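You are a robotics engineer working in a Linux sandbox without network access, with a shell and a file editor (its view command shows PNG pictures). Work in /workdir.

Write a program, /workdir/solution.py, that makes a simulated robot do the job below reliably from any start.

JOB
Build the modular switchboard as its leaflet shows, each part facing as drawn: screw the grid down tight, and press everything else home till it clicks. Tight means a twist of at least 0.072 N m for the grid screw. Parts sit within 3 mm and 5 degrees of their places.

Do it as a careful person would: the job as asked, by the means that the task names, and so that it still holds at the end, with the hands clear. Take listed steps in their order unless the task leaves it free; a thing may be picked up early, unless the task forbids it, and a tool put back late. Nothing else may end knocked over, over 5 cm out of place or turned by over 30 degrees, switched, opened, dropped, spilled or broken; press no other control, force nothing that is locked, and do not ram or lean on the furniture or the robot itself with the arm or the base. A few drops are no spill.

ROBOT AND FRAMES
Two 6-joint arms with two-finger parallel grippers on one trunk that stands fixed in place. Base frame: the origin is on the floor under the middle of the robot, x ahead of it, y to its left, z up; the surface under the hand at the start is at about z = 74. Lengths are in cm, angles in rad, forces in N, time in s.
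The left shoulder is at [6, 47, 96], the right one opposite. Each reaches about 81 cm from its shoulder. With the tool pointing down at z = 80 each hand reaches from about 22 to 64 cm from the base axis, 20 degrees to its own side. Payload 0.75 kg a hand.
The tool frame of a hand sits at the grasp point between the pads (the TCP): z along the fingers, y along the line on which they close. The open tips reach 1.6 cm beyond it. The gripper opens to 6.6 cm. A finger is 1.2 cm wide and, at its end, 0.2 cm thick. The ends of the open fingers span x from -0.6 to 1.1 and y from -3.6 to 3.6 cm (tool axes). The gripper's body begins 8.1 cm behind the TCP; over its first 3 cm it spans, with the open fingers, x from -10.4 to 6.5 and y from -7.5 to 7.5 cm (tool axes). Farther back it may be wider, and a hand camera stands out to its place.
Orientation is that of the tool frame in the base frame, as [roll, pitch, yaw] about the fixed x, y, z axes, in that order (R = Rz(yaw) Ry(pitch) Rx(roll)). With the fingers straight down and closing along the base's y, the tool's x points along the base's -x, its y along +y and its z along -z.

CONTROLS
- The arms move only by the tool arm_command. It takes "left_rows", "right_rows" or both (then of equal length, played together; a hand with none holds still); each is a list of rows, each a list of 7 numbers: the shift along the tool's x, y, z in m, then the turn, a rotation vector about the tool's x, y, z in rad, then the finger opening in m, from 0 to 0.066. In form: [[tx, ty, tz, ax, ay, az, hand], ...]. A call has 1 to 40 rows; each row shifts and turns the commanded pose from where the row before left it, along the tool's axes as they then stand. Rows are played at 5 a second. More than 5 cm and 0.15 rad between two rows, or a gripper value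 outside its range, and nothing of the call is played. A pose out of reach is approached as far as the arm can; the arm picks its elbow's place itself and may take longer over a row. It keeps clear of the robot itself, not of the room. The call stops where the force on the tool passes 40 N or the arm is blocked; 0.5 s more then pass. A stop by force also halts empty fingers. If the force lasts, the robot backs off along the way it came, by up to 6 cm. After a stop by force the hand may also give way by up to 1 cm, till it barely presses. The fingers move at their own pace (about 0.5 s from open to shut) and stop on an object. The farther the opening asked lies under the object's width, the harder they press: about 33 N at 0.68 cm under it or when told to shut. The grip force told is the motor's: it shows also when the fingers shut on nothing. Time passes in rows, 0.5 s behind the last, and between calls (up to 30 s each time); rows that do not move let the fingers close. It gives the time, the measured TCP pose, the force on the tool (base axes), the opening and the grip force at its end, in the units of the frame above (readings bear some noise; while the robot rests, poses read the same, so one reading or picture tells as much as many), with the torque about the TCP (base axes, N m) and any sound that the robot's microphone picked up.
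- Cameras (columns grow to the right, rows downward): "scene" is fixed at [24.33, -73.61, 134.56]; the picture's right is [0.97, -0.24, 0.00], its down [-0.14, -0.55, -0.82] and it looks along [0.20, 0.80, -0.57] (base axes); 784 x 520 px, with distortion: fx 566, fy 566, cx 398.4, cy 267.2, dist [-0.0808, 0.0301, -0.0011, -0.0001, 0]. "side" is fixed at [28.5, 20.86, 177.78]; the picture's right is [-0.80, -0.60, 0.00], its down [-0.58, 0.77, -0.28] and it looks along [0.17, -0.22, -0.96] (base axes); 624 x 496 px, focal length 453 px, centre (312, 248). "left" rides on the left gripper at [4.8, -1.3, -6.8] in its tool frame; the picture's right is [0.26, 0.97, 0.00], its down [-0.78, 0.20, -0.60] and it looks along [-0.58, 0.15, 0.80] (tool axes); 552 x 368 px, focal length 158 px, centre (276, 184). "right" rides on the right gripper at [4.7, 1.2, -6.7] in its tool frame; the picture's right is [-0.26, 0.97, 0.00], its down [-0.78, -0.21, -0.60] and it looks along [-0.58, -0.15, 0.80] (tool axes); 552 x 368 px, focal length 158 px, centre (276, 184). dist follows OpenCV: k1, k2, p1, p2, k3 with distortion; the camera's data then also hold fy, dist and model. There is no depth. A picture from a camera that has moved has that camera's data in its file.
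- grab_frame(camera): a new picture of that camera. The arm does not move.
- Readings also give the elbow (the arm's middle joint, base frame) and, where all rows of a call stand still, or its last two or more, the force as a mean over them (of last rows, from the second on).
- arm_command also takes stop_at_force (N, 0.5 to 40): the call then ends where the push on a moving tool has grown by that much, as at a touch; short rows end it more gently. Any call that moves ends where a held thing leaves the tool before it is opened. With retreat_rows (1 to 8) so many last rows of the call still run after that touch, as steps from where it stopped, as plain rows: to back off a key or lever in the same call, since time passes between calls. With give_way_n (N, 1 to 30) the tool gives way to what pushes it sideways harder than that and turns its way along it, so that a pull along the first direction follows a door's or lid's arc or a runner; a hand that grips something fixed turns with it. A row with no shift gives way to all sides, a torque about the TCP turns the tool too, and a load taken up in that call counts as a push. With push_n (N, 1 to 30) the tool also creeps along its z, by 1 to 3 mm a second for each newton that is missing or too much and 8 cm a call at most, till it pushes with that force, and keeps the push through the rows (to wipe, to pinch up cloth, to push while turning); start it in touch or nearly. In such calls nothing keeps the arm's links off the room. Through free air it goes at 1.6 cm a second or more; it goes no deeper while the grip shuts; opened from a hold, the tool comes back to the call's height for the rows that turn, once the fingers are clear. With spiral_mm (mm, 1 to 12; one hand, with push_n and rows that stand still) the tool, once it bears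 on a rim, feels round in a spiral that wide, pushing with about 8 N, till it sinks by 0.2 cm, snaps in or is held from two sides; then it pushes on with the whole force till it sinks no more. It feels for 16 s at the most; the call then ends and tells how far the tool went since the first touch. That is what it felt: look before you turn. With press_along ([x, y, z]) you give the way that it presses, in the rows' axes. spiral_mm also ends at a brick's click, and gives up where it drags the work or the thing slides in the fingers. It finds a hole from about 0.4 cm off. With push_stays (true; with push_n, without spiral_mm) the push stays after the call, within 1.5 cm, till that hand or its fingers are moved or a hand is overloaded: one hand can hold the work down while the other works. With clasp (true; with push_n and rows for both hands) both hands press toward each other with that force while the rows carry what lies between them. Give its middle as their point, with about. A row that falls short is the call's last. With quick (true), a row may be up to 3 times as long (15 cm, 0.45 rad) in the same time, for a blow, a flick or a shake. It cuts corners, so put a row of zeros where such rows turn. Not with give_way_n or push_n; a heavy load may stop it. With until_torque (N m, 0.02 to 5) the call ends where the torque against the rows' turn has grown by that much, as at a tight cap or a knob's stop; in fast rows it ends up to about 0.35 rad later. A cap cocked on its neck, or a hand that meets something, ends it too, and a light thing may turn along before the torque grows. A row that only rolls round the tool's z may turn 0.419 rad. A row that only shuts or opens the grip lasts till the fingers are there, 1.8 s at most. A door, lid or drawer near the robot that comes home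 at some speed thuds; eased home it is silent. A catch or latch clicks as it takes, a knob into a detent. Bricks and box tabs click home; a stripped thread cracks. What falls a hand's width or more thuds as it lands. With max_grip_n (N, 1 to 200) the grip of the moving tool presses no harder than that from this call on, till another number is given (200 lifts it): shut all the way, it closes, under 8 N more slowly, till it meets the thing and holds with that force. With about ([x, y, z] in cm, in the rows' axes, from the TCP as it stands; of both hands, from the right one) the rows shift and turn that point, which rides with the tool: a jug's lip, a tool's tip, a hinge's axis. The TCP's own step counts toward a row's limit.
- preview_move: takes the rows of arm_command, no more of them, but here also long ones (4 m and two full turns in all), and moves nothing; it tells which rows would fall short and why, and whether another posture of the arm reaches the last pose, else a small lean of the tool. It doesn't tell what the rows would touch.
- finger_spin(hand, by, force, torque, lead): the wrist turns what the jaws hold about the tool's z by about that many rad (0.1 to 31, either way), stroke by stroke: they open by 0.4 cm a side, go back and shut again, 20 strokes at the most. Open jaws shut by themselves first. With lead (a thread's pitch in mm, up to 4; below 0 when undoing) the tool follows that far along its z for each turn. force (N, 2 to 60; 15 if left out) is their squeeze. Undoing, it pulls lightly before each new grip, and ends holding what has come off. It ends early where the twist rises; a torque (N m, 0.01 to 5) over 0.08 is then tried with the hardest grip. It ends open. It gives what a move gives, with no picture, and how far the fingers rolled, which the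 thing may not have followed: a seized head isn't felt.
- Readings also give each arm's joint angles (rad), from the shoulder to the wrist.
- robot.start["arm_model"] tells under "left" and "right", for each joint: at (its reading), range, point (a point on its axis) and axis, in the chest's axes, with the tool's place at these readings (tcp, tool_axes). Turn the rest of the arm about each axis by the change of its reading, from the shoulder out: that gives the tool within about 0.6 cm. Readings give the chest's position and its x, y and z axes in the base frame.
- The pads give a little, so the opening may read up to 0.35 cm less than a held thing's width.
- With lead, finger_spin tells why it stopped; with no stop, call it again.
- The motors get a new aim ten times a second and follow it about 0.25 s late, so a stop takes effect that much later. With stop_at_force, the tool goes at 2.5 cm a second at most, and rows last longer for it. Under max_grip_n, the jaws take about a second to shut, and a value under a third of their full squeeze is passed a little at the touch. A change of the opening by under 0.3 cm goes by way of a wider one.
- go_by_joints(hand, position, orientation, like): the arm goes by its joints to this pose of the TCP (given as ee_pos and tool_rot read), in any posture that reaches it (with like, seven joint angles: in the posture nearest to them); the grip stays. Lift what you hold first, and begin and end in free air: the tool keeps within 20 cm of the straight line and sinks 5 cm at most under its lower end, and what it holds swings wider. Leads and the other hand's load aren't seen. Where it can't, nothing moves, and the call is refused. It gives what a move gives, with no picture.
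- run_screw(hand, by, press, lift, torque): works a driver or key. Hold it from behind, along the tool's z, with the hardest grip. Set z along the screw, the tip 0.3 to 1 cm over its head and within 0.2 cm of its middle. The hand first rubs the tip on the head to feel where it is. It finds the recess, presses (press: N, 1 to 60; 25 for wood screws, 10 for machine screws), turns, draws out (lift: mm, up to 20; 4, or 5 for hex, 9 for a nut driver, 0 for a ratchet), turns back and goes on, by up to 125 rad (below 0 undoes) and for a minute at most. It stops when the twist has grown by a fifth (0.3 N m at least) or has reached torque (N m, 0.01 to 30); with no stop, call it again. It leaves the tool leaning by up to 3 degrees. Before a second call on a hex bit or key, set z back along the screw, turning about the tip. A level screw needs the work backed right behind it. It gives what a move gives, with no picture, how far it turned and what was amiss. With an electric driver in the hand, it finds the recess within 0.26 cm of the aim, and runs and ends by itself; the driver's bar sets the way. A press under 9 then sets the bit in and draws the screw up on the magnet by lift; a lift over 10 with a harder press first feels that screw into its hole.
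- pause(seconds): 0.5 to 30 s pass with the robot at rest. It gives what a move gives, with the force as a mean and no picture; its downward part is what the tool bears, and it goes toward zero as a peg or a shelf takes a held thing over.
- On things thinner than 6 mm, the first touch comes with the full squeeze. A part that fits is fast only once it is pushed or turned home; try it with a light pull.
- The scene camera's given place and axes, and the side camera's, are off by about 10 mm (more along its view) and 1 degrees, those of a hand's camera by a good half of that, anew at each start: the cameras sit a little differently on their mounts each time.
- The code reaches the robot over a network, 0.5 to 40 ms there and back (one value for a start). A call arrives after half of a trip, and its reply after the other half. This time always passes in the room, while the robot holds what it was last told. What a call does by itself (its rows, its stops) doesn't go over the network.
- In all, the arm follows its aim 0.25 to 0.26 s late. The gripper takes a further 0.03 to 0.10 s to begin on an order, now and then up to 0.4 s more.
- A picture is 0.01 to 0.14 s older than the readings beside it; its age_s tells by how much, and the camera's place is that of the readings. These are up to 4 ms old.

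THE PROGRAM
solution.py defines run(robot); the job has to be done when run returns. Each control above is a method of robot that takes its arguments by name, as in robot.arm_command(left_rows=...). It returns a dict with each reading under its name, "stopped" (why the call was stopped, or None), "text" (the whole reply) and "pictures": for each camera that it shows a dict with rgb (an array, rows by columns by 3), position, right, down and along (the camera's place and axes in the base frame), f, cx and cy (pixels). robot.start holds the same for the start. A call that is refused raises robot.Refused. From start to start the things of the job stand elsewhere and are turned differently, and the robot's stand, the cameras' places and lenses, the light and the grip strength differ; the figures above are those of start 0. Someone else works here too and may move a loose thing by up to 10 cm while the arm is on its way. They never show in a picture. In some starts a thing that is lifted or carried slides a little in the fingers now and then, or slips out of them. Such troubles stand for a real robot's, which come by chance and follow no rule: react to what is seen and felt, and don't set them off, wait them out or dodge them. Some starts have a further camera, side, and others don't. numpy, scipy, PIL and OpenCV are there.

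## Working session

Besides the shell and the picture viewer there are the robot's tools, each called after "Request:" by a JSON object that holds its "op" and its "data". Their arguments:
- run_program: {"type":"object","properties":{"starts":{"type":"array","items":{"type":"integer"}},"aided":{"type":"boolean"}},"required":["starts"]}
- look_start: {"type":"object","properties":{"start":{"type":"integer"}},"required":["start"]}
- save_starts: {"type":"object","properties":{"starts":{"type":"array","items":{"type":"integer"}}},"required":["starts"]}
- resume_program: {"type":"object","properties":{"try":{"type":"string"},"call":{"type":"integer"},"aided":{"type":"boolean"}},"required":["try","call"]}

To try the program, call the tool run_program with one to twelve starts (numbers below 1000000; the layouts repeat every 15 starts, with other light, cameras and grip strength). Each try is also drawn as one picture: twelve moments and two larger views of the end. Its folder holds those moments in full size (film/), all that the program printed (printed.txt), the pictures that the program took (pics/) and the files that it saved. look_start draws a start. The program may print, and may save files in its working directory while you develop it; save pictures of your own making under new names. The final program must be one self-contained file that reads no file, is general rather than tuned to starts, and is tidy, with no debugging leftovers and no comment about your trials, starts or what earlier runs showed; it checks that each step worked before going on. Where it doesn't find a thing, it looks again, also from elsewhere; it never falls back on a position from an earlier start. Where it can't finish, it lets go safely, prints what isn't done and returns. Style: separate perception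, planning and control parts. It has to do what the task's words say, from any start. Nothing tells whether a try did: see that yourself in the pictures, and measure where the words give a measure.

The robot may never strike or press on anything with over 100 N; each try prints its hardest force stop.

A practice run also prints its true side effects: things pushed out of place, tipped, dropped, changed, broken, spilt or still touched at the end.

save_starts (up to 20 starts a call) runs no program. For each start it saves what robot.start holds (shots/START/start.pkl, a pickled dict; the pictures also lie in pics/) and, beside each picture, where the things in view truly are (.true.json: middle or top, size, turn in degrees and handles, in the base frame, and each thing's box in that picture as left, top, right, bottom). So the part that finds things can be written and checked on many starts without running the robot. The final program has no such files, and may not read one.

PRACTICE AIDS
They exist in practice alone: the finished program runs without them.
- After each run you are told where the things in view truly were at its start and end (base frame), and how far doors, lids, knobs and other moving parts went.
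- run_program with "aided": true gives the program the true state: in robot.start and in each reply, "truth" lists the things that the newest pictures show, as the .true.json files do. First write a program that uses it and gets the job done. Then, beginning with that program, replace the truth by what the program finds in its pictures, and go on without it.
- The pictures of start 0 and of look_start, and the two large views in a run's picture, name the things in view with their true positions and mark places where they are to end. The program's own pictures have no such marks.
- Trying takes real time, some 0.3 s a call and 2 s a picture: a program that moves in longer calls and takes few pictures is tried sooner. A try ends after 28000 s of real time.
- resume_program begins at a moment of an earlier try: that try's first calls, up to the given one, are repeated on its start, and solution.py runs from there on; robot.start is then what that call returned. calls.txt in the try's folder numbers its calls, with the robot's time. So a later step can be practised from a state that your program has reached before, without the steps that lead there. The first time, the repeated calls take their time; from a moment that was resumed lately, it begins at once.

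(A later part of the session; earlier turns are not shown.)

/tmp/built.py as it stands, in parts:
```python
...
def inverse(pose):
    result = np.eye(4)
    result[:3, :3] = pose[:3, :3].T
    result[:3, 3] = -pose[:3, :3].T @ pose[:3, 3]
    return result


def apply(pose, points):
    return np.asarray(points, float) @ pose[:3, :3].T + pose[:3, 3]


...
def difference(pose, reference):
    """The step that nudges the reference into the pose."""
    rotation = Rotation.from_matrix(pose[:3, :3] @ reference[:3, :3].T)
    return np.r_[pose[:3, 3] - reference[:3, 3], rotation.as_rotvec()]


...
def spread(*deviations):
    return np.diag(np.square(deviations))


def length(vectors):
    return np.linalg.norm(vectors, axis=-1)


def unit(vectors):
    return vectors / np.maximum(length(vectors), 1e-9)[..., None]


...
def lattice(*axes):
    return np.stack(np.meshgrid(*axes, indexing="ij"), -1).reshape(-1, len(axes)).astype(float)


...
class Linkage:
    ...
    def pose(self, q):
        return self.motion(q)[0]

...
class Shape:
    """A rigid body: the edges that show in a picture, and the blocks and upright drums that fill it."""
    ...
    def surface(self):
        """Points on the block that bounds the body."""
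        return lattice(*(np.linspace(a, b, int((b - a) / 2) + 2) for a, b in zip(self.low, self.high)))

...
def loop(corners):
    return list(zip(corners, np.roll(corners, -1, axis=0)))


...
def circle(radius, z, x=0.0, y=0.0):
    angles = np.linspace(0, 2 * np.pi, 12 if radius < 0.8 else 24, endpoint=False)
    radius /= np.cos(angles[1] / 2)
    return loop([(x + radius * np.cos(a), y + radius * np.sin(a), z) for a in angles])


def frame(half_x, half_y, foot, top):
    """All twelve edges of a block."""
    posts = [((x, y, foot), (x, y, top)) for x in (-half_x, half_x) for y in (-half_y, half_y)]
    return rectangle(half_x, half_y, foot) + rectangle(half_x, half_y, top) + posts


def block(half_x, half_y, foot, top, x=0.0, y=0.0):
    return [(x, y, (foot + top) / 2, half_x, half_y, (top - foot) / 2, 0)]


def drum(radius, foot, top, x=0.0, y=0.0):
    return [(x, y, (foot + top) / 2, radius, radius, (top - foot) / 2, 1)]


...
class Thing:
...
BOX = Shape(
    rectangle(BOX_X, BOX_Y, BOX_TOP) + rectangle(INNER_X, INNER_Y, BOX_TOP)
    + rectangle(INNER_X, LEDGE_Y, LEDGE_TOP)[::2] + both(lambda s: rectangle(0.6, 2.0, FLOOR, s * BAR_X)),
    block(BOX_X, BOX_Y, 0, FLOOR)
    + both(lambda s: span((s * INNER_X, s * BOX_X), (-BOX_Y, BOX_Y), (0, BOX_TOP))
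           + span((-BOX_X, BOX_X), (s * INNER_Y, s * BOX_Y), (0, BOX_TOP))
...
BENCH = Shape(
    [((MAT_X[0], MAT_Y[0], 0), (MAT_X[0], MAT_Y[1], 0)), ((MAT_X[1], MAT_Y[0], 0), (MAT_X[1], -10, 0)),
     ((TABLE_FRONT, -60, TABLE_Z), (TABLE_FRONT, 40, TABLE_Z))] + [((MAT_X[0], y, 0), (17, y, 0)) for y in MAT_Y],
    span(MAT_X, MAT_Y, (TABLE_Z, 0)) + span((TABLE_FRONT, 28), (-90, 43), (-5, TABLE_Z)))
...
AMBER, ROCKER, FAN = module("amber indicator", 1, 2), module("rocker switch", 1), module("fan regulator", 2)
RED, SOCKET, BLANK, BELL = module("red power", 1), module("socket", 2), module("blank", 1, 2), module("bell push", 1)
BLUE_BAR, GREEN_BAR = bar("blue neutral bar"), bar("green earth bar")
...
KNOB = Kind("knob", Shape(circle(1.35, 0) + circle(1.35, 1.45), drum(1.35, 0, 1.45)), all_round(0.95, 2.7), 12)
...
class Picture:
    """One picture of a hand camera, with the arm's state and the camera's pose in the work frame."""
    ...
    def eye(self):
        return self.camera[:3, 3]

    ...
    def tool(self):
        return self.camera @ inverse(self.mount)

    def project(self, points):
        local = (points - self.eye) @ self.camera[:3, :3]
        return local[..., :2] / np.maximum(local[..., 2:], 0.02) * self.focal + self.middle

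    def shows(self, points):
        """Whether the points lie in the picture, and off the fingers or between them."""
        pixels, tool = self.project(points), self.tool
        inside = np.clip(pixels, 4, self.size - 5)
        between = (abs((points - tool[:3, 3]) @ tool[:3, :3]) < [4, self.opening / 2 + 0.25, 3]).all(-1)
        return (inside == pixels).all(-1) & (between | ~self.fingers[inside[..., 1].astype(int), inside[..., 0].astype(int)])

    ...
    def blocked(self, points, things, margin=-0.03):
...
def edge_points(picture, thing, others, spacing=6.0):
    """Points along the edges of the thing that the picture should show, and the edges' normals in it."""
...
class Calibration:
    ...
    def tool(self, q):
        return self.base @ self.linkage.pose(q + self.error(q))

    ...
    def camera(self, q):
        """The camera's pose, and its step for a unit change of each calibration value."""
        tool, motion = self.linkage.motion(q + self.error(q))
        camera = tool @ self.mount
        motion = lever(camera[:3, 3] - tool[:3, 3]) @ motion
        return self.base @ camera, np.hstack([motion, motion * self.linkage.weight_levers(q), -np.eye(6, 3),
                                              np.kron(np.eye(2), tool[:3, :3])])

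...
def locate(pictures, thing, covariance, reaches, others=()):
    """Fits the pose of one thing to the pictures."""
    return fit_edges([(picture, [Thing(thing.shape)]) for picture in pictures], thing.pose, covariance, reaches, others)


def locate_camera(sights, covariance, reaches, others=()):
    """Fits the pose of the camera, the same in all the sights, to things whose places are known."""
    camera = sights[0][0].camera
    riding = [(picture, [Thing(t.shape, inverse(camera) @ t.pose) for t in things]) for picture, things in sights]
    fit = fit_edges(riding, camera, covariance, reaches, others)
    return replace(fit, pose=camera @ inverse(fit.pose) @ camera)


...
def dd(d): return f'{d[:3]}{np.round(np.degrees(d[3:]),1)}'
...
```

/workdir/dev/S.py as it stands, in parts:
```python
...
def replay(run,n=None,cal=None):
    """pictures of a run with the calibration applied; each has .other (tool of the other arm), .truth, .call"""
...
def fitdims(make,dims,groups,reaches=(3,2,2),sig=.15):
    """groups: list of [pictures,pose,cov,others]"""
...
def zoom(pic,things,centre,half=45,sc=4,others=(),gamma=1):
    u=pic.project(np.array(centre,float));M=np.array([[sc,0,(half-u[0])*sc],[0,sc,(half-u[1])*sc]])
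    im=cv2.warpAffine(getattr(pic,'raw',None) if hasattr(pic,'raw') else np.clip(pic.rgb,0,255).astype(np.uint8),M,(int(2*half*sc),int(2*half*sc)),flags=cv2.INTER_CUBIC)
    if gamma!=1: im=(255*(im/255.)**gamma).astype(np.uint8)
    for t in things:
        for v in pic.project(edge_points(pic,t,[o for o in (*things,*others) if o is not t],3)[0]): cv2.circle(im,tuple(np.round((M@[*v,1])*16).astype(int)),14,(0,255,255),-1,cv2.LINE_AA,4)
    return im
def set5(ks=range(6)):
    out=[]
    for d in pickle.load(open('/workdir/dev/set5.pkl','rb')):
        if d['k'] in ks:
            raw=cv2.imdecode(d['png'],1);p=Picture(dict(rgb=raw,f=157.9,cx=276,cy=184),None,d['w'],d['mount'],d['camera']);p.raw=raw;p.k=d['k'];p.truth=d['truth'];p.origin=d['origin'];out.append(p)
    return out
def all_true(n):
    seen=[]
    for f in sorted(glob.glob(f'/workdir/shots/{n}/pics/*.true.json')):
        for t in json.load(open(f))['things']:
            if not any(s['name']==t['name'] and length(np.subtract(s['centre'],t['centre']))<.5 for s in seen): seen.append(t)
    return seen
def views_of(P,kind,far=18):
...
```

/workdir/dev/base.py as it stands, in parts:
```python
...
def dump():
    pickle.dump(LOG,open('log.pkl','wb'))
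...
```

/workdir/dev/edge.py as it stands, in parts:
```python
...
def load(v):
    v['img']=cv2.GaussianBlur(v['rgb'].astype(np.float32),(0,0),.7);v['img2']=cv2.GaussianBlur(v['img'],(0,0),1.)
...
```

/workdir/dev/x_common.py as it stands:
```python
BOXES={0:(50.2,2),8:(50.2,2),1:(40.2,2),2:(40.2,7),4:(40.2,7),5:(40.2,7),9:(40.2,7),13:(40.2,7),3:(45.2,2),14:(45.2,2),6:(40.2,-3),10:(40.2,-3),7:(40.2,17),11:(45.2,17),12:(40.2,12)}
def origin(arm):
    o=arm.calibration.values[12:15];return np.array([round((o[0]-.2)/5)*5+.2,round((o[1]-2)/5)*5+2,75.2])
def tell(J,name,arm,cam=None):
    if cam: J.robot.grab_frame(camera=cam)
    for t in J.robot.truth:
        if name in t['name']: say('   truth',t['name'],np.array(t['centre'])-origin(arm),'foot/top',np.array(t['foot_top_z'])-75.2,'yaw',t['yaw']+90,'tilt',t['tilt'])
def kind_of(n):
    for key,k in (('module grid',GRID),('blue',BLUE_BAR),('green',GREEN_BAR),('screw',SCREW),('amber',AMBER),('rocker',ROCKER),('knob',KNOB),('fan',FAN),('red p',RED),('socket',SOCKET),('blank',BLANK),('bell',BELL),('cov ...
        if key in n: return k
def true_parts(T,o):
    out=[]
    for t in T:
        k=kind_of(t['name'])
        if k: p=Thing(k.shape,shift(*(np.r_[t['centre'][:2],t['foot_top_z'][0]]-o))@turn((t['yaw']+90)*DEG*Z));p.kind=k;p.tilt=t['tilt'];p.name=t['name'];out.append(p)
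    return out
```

View /workdir/v/a.png

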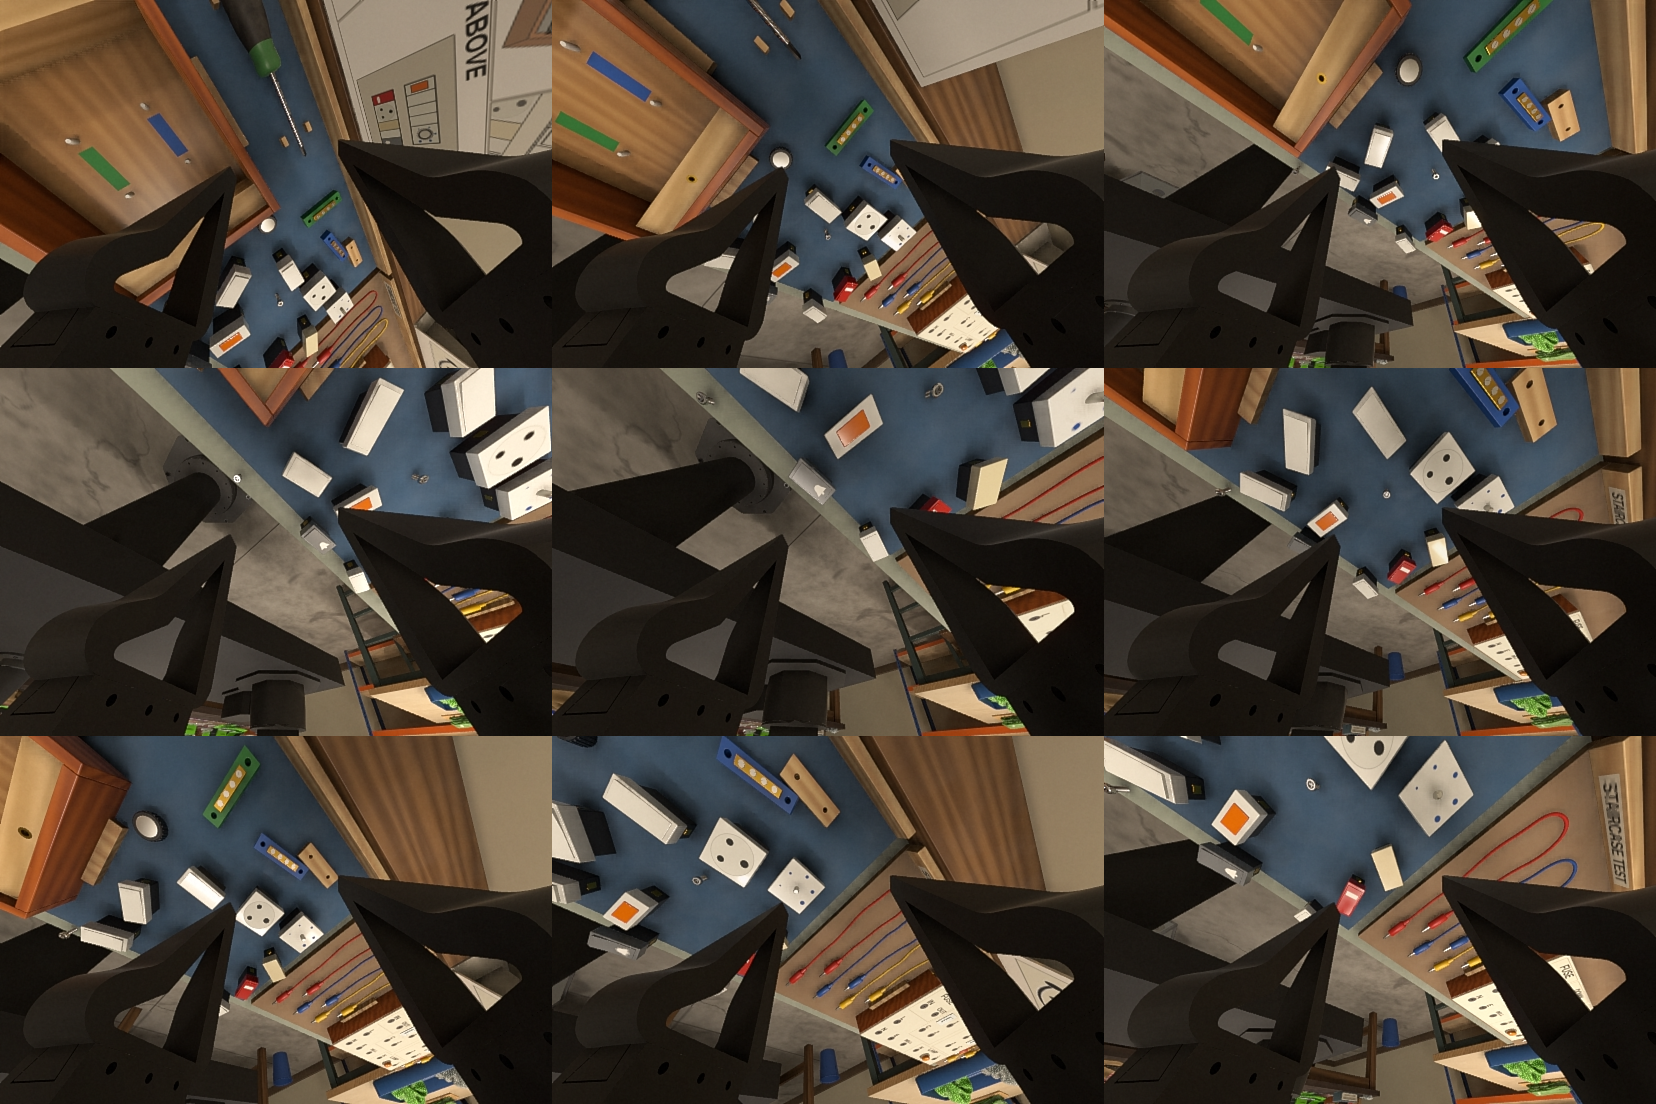

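```bash
cd /workdir && cat > dev/mk25.py <<'E'
from dev.S import *
# cache of survey sets: pictures + truth
for n in (15,17,18,21,22,26,27,40):
    P=replay(f'025_start{n}');o=P[-1].origin
    seen=[]
    for p in P:
        for t in p.truth or []:
            if not any(s['name']==t['name'] and length(np.subtract(s['centre'],t['centre']))<.5 for s in seen): seen.append(t)
    out=[]
    for p in P:
        if p.eye[2]>38 or p.camera[2,2]>-.1 and p.opening<6: continue
        f=locate_camera([(p,[Thing(BOX),Thing(BENCH)])],spread(.08,.08,.08,.005,.005,.005),(3,2))
        if f.found>40 and f.share>.6: p.camera=f.pose
        out.append(dict(png=cv2.imencode('.png',p.raw)[1],f=p.focal,w=p.opening,mount=p.mount,camera=p.camera,side=p.side,call=p.call,joints=p.joints))
    print(n,len(out),len(true_parts(seen,o)),sorted(set(t['name'] for t in seen if not kind_of(t['name']))),P[0].focal)
    pickle.dump((out,seen,o),open(f'dev/set{n}.pkl','wb'))
E
python3 -m dev.mk25
cat >> dev/S.py <<'E'
def survey(n):
    D,seen,o=pickle.load(open(f'/workdir/dev/set{n}.pkl','rb'));out=[]
    for d in D:
        raw=cv2.imdecode(d['png'],1);p=Picture(dict(rgb=raw,f=d['f'],cx=276,cy=184),d['joints'],d['w'],d['mount'],d['camera']);p.raw=raw;p.truth=seen;p.origin=o;p.side=d['side'];p.call=d['call'];p.n=n
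        if p.eye[2]<37: out.append(p)
    return out,true_parts(seen,o)
SETS=(15,17,18,21,22,26,27,40)
E
cat > dev/t1.py <<'E'
from dev.S import *
P=sum((survey(n)[0] for n in SETS),[])+set5()
rows=[]
for k in (ROCKER,RED,BELL,AMBER,BLANK,SOCKET,FAN,KNOB):
    V=views_of(P,k,20);print(k.name,len(V),[round(v[0],1) for v in V[:8]])
    rows.append(np.hstack([zoom(p,[],apply(t.pose,[0,0,k.shape.high[2]*.7]),half=h,sc=100/h) [:200,:200] for d,p,t,e,o in V[:8] for h in [int(min(100,max(25,3.2*158/((t.pose[:3,3]+[0,0,k.shape.high[2]]-p.eye)@p.camera[:3,2])))/12.5)*12.5]]))
cv2.imwrite('v/a.png',np.vstack(rows)[...,::-1])
E
python3 -m dev.t1
```

```text
15 42 16 [] 157.9
17 43 17 [] 157.9
18 43 17 [] 157.9
21 41 19 ['wooden wall box'] 157.9
22 41 16 [] 157.9
26 42 16 [] 157.9
27 41 21 ['wooden wall box', 'yellow plug'] 157.9
40 41 18 ['red test lead', 'switchboard leaflet', 'wooden wall box'] 157.9
rocker switch 189 [np.float64(12.9), np.float64(12.9), np.float64(13.4), np.float64(13.5), np.float64(13.7), np.float64(13.7), np.float64(14.0), np.float64(14.0)]
red power 51 [np.float64(13.3), np.float64(13.4), np.float64(14.2), np.float64(14.6), np.float64(14.7), np.float64(14.8), np.float64(15.2), np.float64(15.4)]
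bell push 52 [np.float64(13.1), np.float64(13.1), np.float64(13.2), np.float64(14.0), np.float64(14.5), np.float64(14.5), np.float64(14.8), np.float64(15.0)]
amber indicator 51 [np.float64(13.9), np.float64(14.1), np.float64(14.5), np.float64(14.6), np.float64(14.7), np.float64(14.8), np.float64(15.0), np.float64(15.4)]
blank 23 [np.float64(13.6), np.float64(14.5), np.float64(15.1), np.float64(15.2), np.float64(15.4), np.float64(15.6), np.float64(16.0), np.float64(17.4)]
socket 33 [np.float64(14.0), np.float64(15.0), np.float64(15.0), np.float64(15.1), np.float64(15.4), np.float64(15.4), np.float64(15.7), np.float64(16.0)]
fan regulator 19 [np.float64(14.7), np.float64(14.9), np.float64(15.6), np.float64(16.6), np.float64(17.2), np.float64(17.2), np.float64(17.5), np.float64(17.7)]
knob 5 [np.float64(19.2), np.float64(19.3), np.float64(19.3), np.float64(19.5), np.float64(19.5)]Traceback (most recent call last):
  File "<frozen runpy>", line 203, in _run_module_as_main
  File "<frozen runpy>", line 88, in _run_code
  File "/workdir/dev/t1.py", line 7, in <module>
    cv2.imwrite('v/a.png',np.vstack(rows)[...,::-1])
                          ~~~~~~~~~^^^^^^
    return _nx.concatenate(arrs, 0, dtype=dtype, casting=casting)
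           ~~~~~~~~~~~~~~~^^^^^^^^^^^^^^^^^^^^^^^^^^^^^^^^^^^^^^^
ValueError: all the input array dimensions except for the concatenation axis must match exactly, but along dimension 1, the array at index 0 has size 1600 and the array at index 7 has size 1000
```

View /workdir/v/a.png

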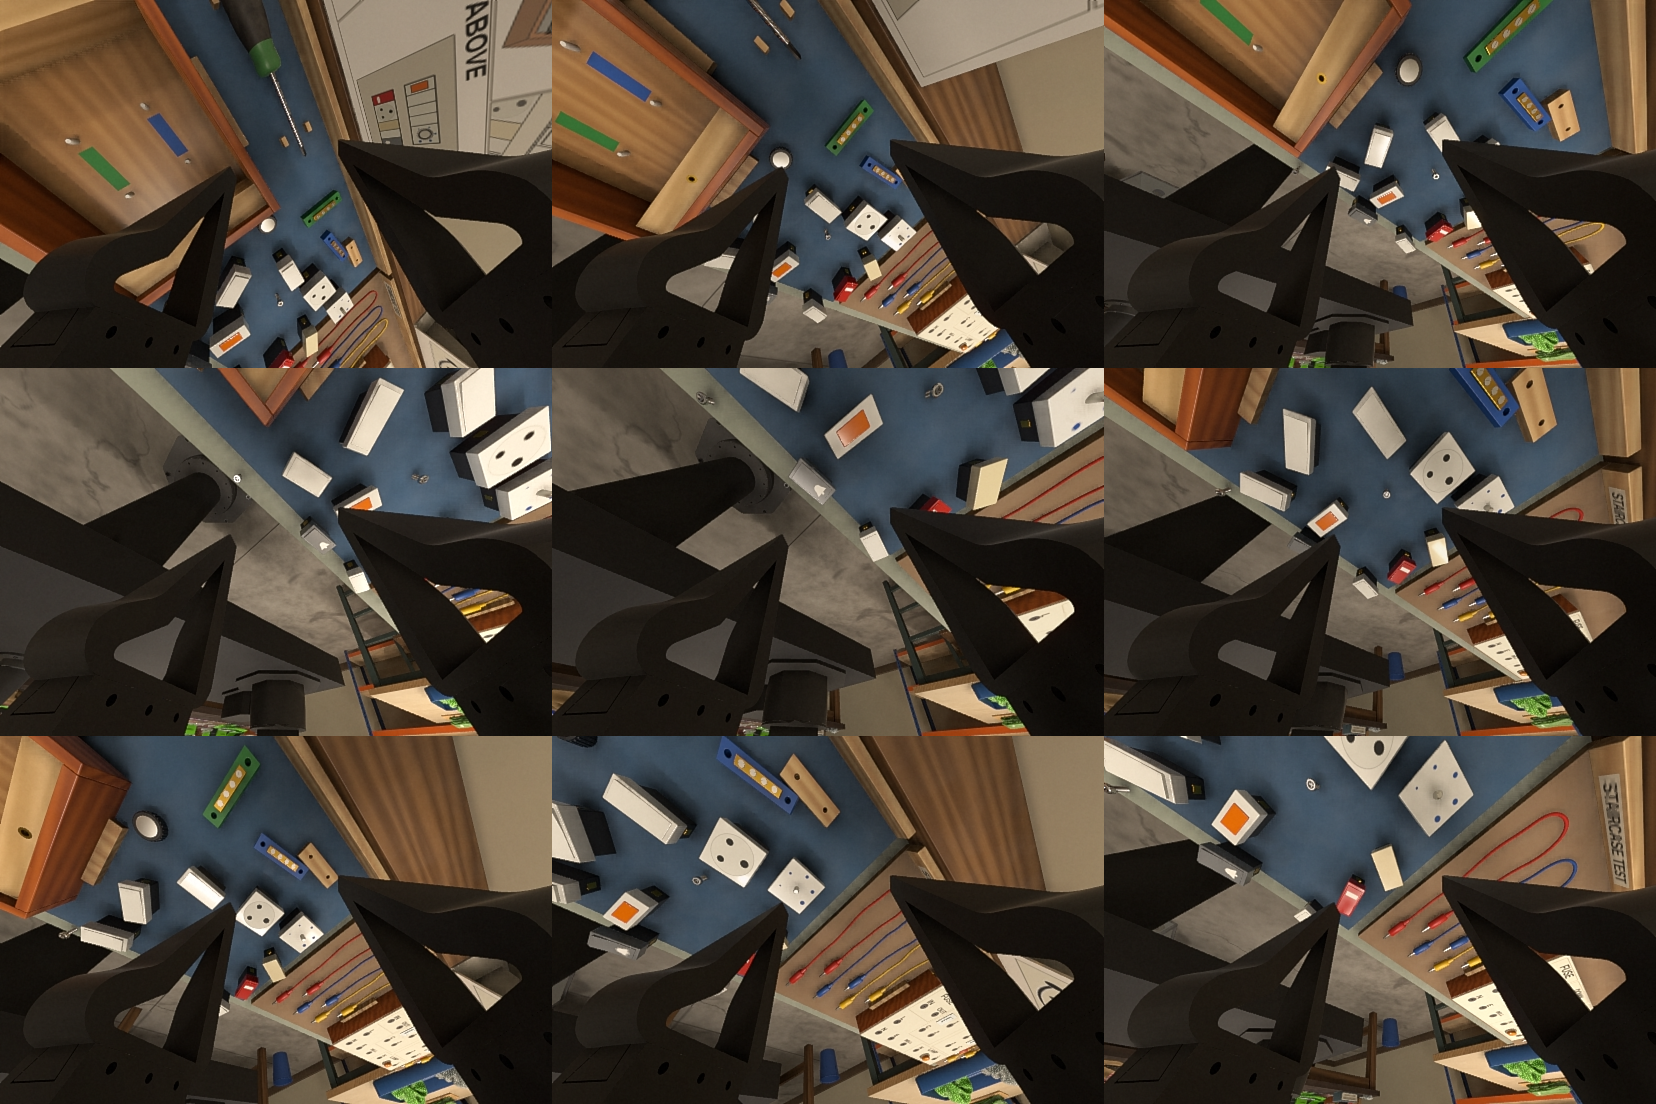

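```bash
cd /workdir && cat >> dev/S.py <<'E'
def closeup(pic,centre,half=3.2,n=200,things=(),others=(),up=Z,gamma=1):
    a=unit(np.array(centre,float)-pic.eye);r=unit(np.cross(a,up+[1e-3,0,0]));d=np.cross(a,r);D=length(centre-pic.eye)
    g=lattice(*[np.linspace(-half,half,n)]*2);px=pic.project(centre+g[:,:1]*d+g[:,1:]*r).reshape(n,n,2).astype(np.float32)
    im=cv2.remap(pic.raw if hasattr(pic,'raw') else np.clip(pic.rgb,0,255).astype(np.uint8),px,None,cv2.INTER_CUBIC)
    if gamma!=1: im=(255*(im/255.)**gamma).astype(np.uint8)
    for t in things:
        q=edge_points(pic,t,[o for o in (*things,*others) if o is not t],2)[0]-pic.eye
        for v in (np.c_[q@r,q@d]/(q@a)[:,None]*D/half+1)*(n-1)/2: cv2.circle(im,tuple(np.round(v*16).astype(int)),10,(0,255,255),-1,cv2.LINE_AA,4)
    return im
def sheet(ims,cols,name='v/a.png'):
    ims=list(ims)+[0*ims[0]]*(-len(ims)%cols)
    cv2.imwrite('/workdir/'+name,np.vstack([np.hstack(ims[i:i+cols]) for i in range(0,len(ims),cols)])[...,::-1])
def label(im,s):
    im=np.ascontiguousarray(im);cv2.putText(im,str(s),(2,11),0,.38,(0,0,0),3,cv2.LINE_AA);cv2.putText(im,str(s),(2,11),0,.38,(255,255,0),1,cv2.LINE_AA);return im
E
cat > dev/t1.py <<'E'
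from dev.S import *
P=sum((survey(n)[0] for n in SETS),[])+set5()
ims=[]
for k,m in ((ROCKER,16),(RED,4),(BELL,4),(AMBER,3),(BLANK,2),(SOCKET,3),(FAN,4),(KNOB,4)):
    V=views_of(P,k,20)
    ims+=[label(closeup(p,apply(t.pose,[0,0,k.shape.high[2]*.6]),gamma=.7),f'{np.degrees(np.arctan2(e[1],e[0])):.0f}') for d,p,t,e,o in V[::max(1,min(5,len(V)//m//2))][:m]]
sheet(ims,8)
E
python3 -m dev.t1
```

```text
(no output)
```

View /workdir/v/a.png

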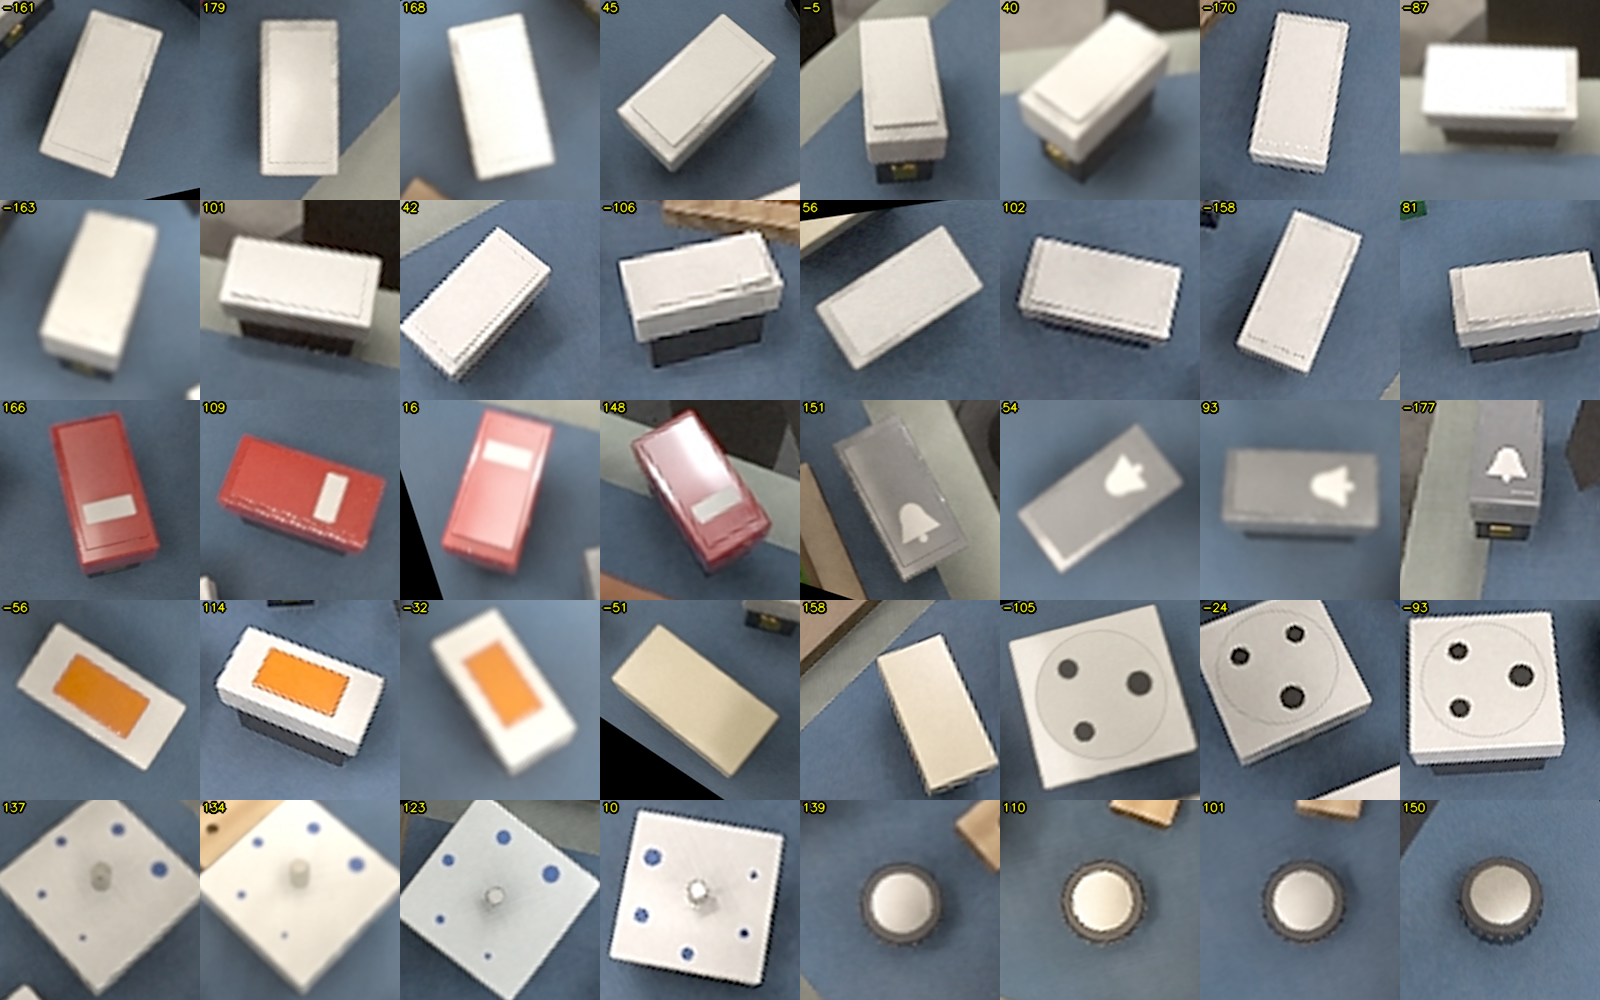

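```bash
cd /workdir && cat > dev/t1.py <<'E'
from dev.S import *
G={}
for n in SETS:
    P,parts=survey(n)
    for t in true_parts(all_true(n%15),P[0].origin):
        if not any(length(t.pose[:2,3]-s.pose[:2,3])<1 for s in parts): parts.append(t)
    out=[]
    for t in parts:
        V=[p for p in P if length(p.eye-t.pose[:3,3])<27 and p.shows(apply(t.pose,t.shape.surface())).mean()>.7]
        if not V: print('none',n,t.name);continue
        f=locate(V,t,spread(.3,.3,.1,.005,.005,.05),(4,3,2),[o for o in parts if o is not t])
        d=difference(f.pose,t.pose)
        if n in(15,17) or length(d[:3])>.3 or f.share<.55: print(n,t.name,len(V),f.found,round(f.share,2),dd(d))
        out.append((t.name,f.pose))
    print(n,len(out))
    G[n]=out
pickle.dump(G,open('dev/fitted.pkl','wb'))
E
python3 -m dev.t1
```

```text
15 grey module grid 4 766 0.93 [0.   0.05 0.05][-0.1  0.2 -0.1]
15 blue neutral bar 4 271 0.97 [ 0.09 -0.04  0.1 ][ 0. -0. -0.]
15 green earth bar 3 201 0.93 [ 0.11 -0.04  0.06][-0.  -0.  -0.1]
15 grid screw 7 86 0.74 [ 0.   -0.04  0.04][ 0. -0.  0.]
15 grid screw 7 117 0.87 [ 0.02 -0.06  0.03][-0.  0. -0.]
15 amber indicator module 7 231 0.93 [ 0.02 -0.05  0.02][-0.1  0.   0.3]
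15 white rocker switch 10 341 0.93 [ 0.01 -0.04 -0.01][-0.   0.  -0.2]
15 white rocker switch 6 202 0.92 [ 0.01 -0.03  0.03][-0.   0.1  0. ]
15 white rocker switch 2 60 0.82 [ 0.01 -0.08  0.03][-0. -0. -0.]
15 fan regulator 3 118 0.87 [ 0.06 -0.07  0.01][-0.1  0.   0. ]
15 red power switch 3 85 0.85 [ 0.04 -0.07  0.03][ 0.   0.  -0.1]
15 socket module 4 148 0.8 [ 0.07 -0.05  0.03][-0.   0.   0.2]
15 cream blank module 4 125 0.96 [ 0.05 -0.06  0.04][ 0. -0. -0.]
15 white rocker switch 6 168 0.89 [ 0.06 -0.03 -0.  ][-0.1 -0.   0.2]
15 grey bell push 4 125 0.83 [ 0.01 -0.04  0.08][-0.  -0.  -0.5]
15 white cover plate 3 396 0.9 [ 0.08 -0.05 -0.04][-0.1 -0.1 -0.1]
15 16
17 grey module grid 5 1005 0.98 [-0.02  0.06  0.1 ][0.2 0.1 0.1]
17 blue neutral bar 5 284 0.83 [0.02 0.   0.06][ 0.  -0.   0.2]
17 green earth bar 2 127 0.89 [-0.13 -0.11  0.37][-0.   0.   0.2]
17 grid screw 3 37 0.71 [ 0.    0.01 -0.03][-0.  0.  0.]
17 amber indicator module 7 221 0.87 [-0.01 -0.01  0.02][ 0.   0.1 -0.5]
17 white rocker switch 3 71 0.61 [ 0.04 -0.02 -0.03][ 0.  -0.  -0.3]
17 white rocker switch 4 135 0.85 [-0.03 -0.02  0.05][-0.   0.  -0.3]
17 white rocker switch 2 69 0.97 [-0.03 -0.04  0.04][-0.   0.1 -0.1]
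17 fan regulator 6 243 0.98 [-0.   -0.02  0.07][ 0.  -0.   0.4]
17 red power switch 4 127 0.95 [-0.   -0.05  0.06][ 0.  -0.   0.4]
17 socket module 3 115 0.88 [-0.03 -0.01  0.06][-0.   0.  -0.4]
17 cream blank module 2 57 0.93 [ 0.   -0.04  0.07][-0.  -0.  -0.3]
17 white rocker switch 9 283 0.89 [ 0.   -0.03  0.04][-0.  -0.   0.4]
17 grey bell push 3 91 0.88 [-0.    0.   -0.01][ 0.  -0.  -0.3]
17 white cover plate 3 408 0.92 [-0.03  0.07  0.11][0.  0.1 0. ]
17 black regulator knob 5 116 0.66 [ 0.01 -0.01 -0.07][-0. -0.  0.]
17 grid screw 4 59 0.69 [ 0.03 -0.02 -0.01][-0.  0.  0.]
17 17
18 17
21 black regulator knob 2 38 0.54 [ 0.   -0.08 -0.03][-0. -0. -0.]
21 red plug 1 15 0.38 [ 0.05 -0.04 -0.  ][-0.  0.  0.]
21 cross screwdriver 5 45 0.47 [-0.06  0.14  0.  ][-0. -0. -0.]
21 19
22 17
26 17
27 cross screwdriver 4 38 0.54 [0.01 0.1  0.02][-0. -0. -0.]
none 27 blue plug
27 red plug 1 9 0.23 [-0.1  -0.13  0.01][ 0.  -0.  -0.3]
27 blue kit board 11 146 0.19 [0.06 0.08 0.01][ 0.  -0.  -1.8]
27 20
40 red plug 1 13 0.32 [-0.   -0.07  0.  ][-0.   0.   0.2]
40 18
```

```bash
cd /workdir && sed -i "s/('blue',BLUE_BAR),('green',GREEN_BAR),('screw',SCREW)/('blue neutral',BLUE_BAR),('green earth',GREEN_BAR),('grid screw',SCREW)/; s/('red p',RED)/('red power',RED)/; s/('socket',SOCKET)/('socket module',SOCKET)/; s/('knob',KNOB)/('regulator knob',KNOB)/" dev/x_common.py && python3 -m dev.t1 >/dev/null; cat >> dev/S.py <<'E'
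def fitted(n):
    out=[]
    for name,pose in pickle.load(open('/workdir/dev/fitted.pkl','rb'))[n]:
        k=kind_of(name);t=Thing(k.shape,pose);t.kind=k;t.name=name;out.append(t)
    return out
def all_views(kind,far=20,sets=SETS,cache={}):
    V=[]
    for n in sets:
        if n not in cache: cache[n]=survey(n)[0]
        parts=fitted(n)
        for t in parts:
            if t.kind is kind:
                o=[x for x in parts if x is not t]+[Thing(BOX)];c=apply(t.pose,kind.shape.surface());c=c[c[:,2]>c[:,2].max()-.2]
                for p in cache[n]:
                    e=apply(inverse(t.pose),p.eye)-[0,0,kind.shape.high[2]]
                    if length(e)<far and p.shows(c).all() and not p.blocked(c,o).mean()>.1: V.append((length(e),p,t,e,o))
    return sorted(V,key=lambda v:v[0])
E
cat > dev/t2.py <<'E'
from dev.S import *
ims=[]
for k,z,h in ((ROCKER,lambda x:3.75+.12*x,2.5),(RED,lambda x:3.75+.12*x,2.5),(BELL,lambda x:3.75+.12*x,2.5),(AMBER,lambda x:3.55,2.5),(SOCKET,lambda x:3.5,2.5),(FAN,lambda x:3.5,2.5),(KNOB,lambda x:1.45,2.5),(GREEN_BAR,lambda x:1.3,5)):
    V=all_views(k,24);g=lattice(*[np.linspace(-h,h,400)]*2,[0])[:,[1,0,2]]*[1,-1,1];g[:,2]=z(g[:,0])
    im=np.mean([cv2.remap(p.raw,p.project(apply(t.pose,g)).reshape(400,400,2).astype(np.float32),None,cv2.INTER_CUBIC) for d,p,t,e,o in V if e[2]/d>.75],0).astype(np.uint8)
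    for a in np.arange(-2,2.1,1)*h/2.5:
        for b in np.arange(-2,2.1,1)*h/2.5: cv2.drawMarker(im,(int(200+a/h*200),int(200+b/h*200)),(0,255,255),0,5)
    ims.append(label(im,f'{k.name} {len(V)}'))
sheet(ims,4)
E
python3 -m dev.t2
```

```text
(no output)
```

View /workdir/v/a.png

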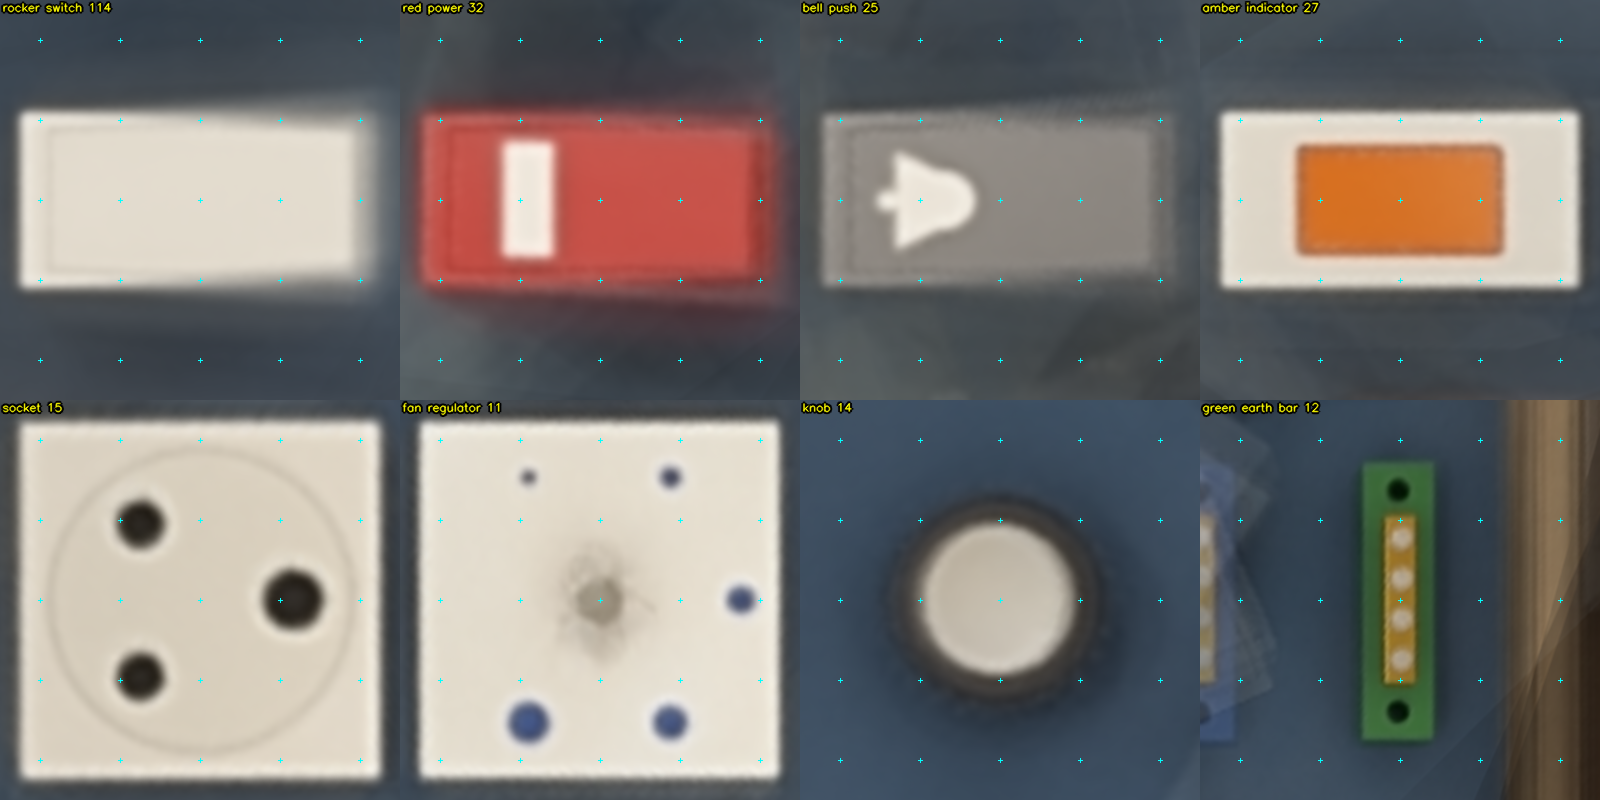

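```bash
cd /workdir && cat > dev/t2.py <<'E'
from dev.S import *
def groups(k,far=22):
    G={}
    for d,p,t,e,o in all_views(k,far): G.setdefault((p.n,tuple(t.pose[:3,3])),[[],t.pose,spread(.1,.1,.03,.002,.002,.02),o])[0].append(p)
    return list(G.values())
def wedge(hx,hy,lo,hi,body=1.92,cf=2.3):
    return Shape(frame(1.92,.91,0,cf)+frame(2.25,1.11,cf,3.5)+loop([(-hx,-hy,lo),(hx,-hy,hi),(hx,hy,hi),(-hx,hy,lo)]),block(1.92,.91,0,cf)+block(2.25,1.11,cf,3.5))
for k in (ROCKER,RED,BELL):
  for hi in (3.85,4.05): fitdims(wedge,dict(hx=1.92,hy=.9,lo=3.55,hi=hi,cf=2.3),groups(k)[:14],(2,1.5,1.5))
def knob(r,top,disc,dz,r0): return Shape(circle(r0,0)+circle(r,top)+circle(disc,dz),drum(min(r,r0),0,top))
fitdims(knob,dict(r=1.3,top=1.4,disc=.95,dz=1.45,r0=1.35),groups(KNOB,27))
def fan(r,top): return Shape(frame(1.92,2.035,0,2.3)+frame(2.25,2.235,2.3,3.5)+circle(r,top),block(1.92,2.035,0,2.3)+block(2.25,2.235,2.3,3.5)+drum(r,3.5,top))
s=fitdims(fan,dict(r=.3,top=4.5),groups(FAN,25))
print([ (t['name'],t['size'],t['foot_top_z']) for t in all_true(2) if t['name'][:3] in('fan','bla','whi','gri')])
P=replay('021',1);print([p.call for p in P])
ims=[]
for p in P[::2][:16]: ims.append(label(closeup(p,apply(p.tool,[.3,0,1.5]),3.6,400,up=-p.tool[:3,2]),p.call))
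sheet(ims[:12],4)
E
python3 -m dev.t2
```

```text
{'hx': 1.92, 'hy': 0.98, 'lo': 3.87, 'hi': 3.93, 'cf': 2.28} 0.23
{'hx': 1.93, 'hy': 0.98, 'lo': 3.87, 'hi': 3.94, 'cf': 2.27} 0.23
{'hx': 1.9, 'hy': 0.92, 'lo': 3.77, 'hi': 3.89, 'cf': 2.28} 0.28
{'hx': 1.9, 'hy': 0.94, 'lo': 3.74, 'hi': 3.93, 'cf': 2.29} 0.29
{'hx': 1.92, 'hy': 0.9, 'lo': 3.81, 'hi': 3.84, 'cf': 2.3} 0.25
{'hx': 1.92, 'hy': 0.9, 'lo': 3.8, 'hi': 3.84, 'cf': 2.3} 0.25
{'r': 1.38, 'top': 1.0, 'disc': 0.93, 'dz': 1.23, 'r0': 1.36} 0.17
{'r': 0.3, 'top': 4.36} 0.16
[('grid screw', [0.9, 0.9, 1.8], [75.2, 77.0]), ('grid screw', [0.9, 0.9, 1.8], [75.2, 77.0]), ('white rocker switch', [2.2, 4.5, 3.5], [75.2, 78.7]), ('white rocker switch', [2.2, 4.5, 3.5], [75.2, 78.7]), ('white rocker switch', [2.2, 4.5, 3.5], [75.2, 78.7]), ('fan regulator', [4.5, 4.5, 4.5], [75.2, 79.7]), ('white rocker switch', [2.2, 4.5, 3.5], [75.2, 78.7]), ('white cover plate', [23.2, 16.4, 0.7], [77.4, 78.1])]
[0]   ! tip [-5.65 45.05 28.99]  F [ 0.4 -0.3 -0.3] Tz 0.01 w 3.51 g 0.1 ['the right tool went since the first touch: [0.14, 0.27, -2.1]', 'stopped in row 2 (right hand): it sank and bears again, or is held from two sides; the commanded pose is now the measured one'] 
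[0]   ! tip [ 3.36 -4.12  4.82]  F [4.7 4.6 6.3] Tz 0.02 w 4.37 g 33.2 ['the right tool went since the first touch: [0.14, 0.27, -2.1]', 'stopped in row 2 (right hand): it sank and bears again, or is held from two sides; the commanded pose is now the measured one'] 
[0]   ! tip [-5.65 45.05 28.99]  F [0.5 0.5 0.1] Tz 0.04 w 3.51 g 0.0 ['the right tool went since the first touch: [0.01, -0.02, 0.01]', 'heard: snap', 'stopped in row 2 (right hand): it sank and bears again, or is held from two sides; the commanded pose is now the measured one'] snap
[0]   ! tip [ 3.36 -0.87  6.32]  F [2.7 1.6 3.5] Tz 0.03 w 4.37 g 33.1 ['the right tool went since the first touch: [0.01, -0.02, 0.01]', 'heard: snap', 'stopped in row 2 (right hand): it sank and bears again, or is held from two sides; the commanded pose is now the measured one'] snap
[0]   ! tip [-5.65 45.05 28.99]  F [-0.1  1.   0.3] Tz -0.01 w 3.51 g 0.1 ['the right tool went since the first touch: [0.03, 0.0, -0.08]', 'heard: snap', 'stopped in row 2 (right hand): it sank and bears again, or is held from two sides; the commanded pose is now the measured one'] snap
[0]   ! tip [3.34 1.47 5.04]  F [-0.1 -0.4  4.2] Tz -0.04 w 4.37 g 32.7 ['the right tool went since the first touch: [0.03, 0.0, -0.08]', 'heard: snap', 'stopped in row 2 (right hand): it sank and bears again, or is held from two sides; the commanded pose is now the measured one'] snap
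[0]   ! tip [-5.65 45.05 28.99]  F [-0.1  0.1  0.8] Tz -0.01 w 3.51 g 0.0 ["right hand out of reach, approached as far as the arm can: row 1 (row 1: the arm can't take that pose from this posture; short by 0.0 cm and 0.052 rad"] 
[0]   ! tip [-3.47  2.53  5.  ]  F [-0.9 -0.9  0.2] Tz 0.02 w 5.29 g 0.0 ["right hand out of reach, approached as far as the arm can: row 1 (row 1: the arm can't take that pose from this posture; short by 0.0 cm and 0.052 rad"] 
[5, 12, 14, 16, 22, 24, 27, 29, 36, 38, 40, 46, 48, 51, 53, 60, 62, 64, 70, 72, 75, 77, 84, 86, 88, 94, 96, 99]
```

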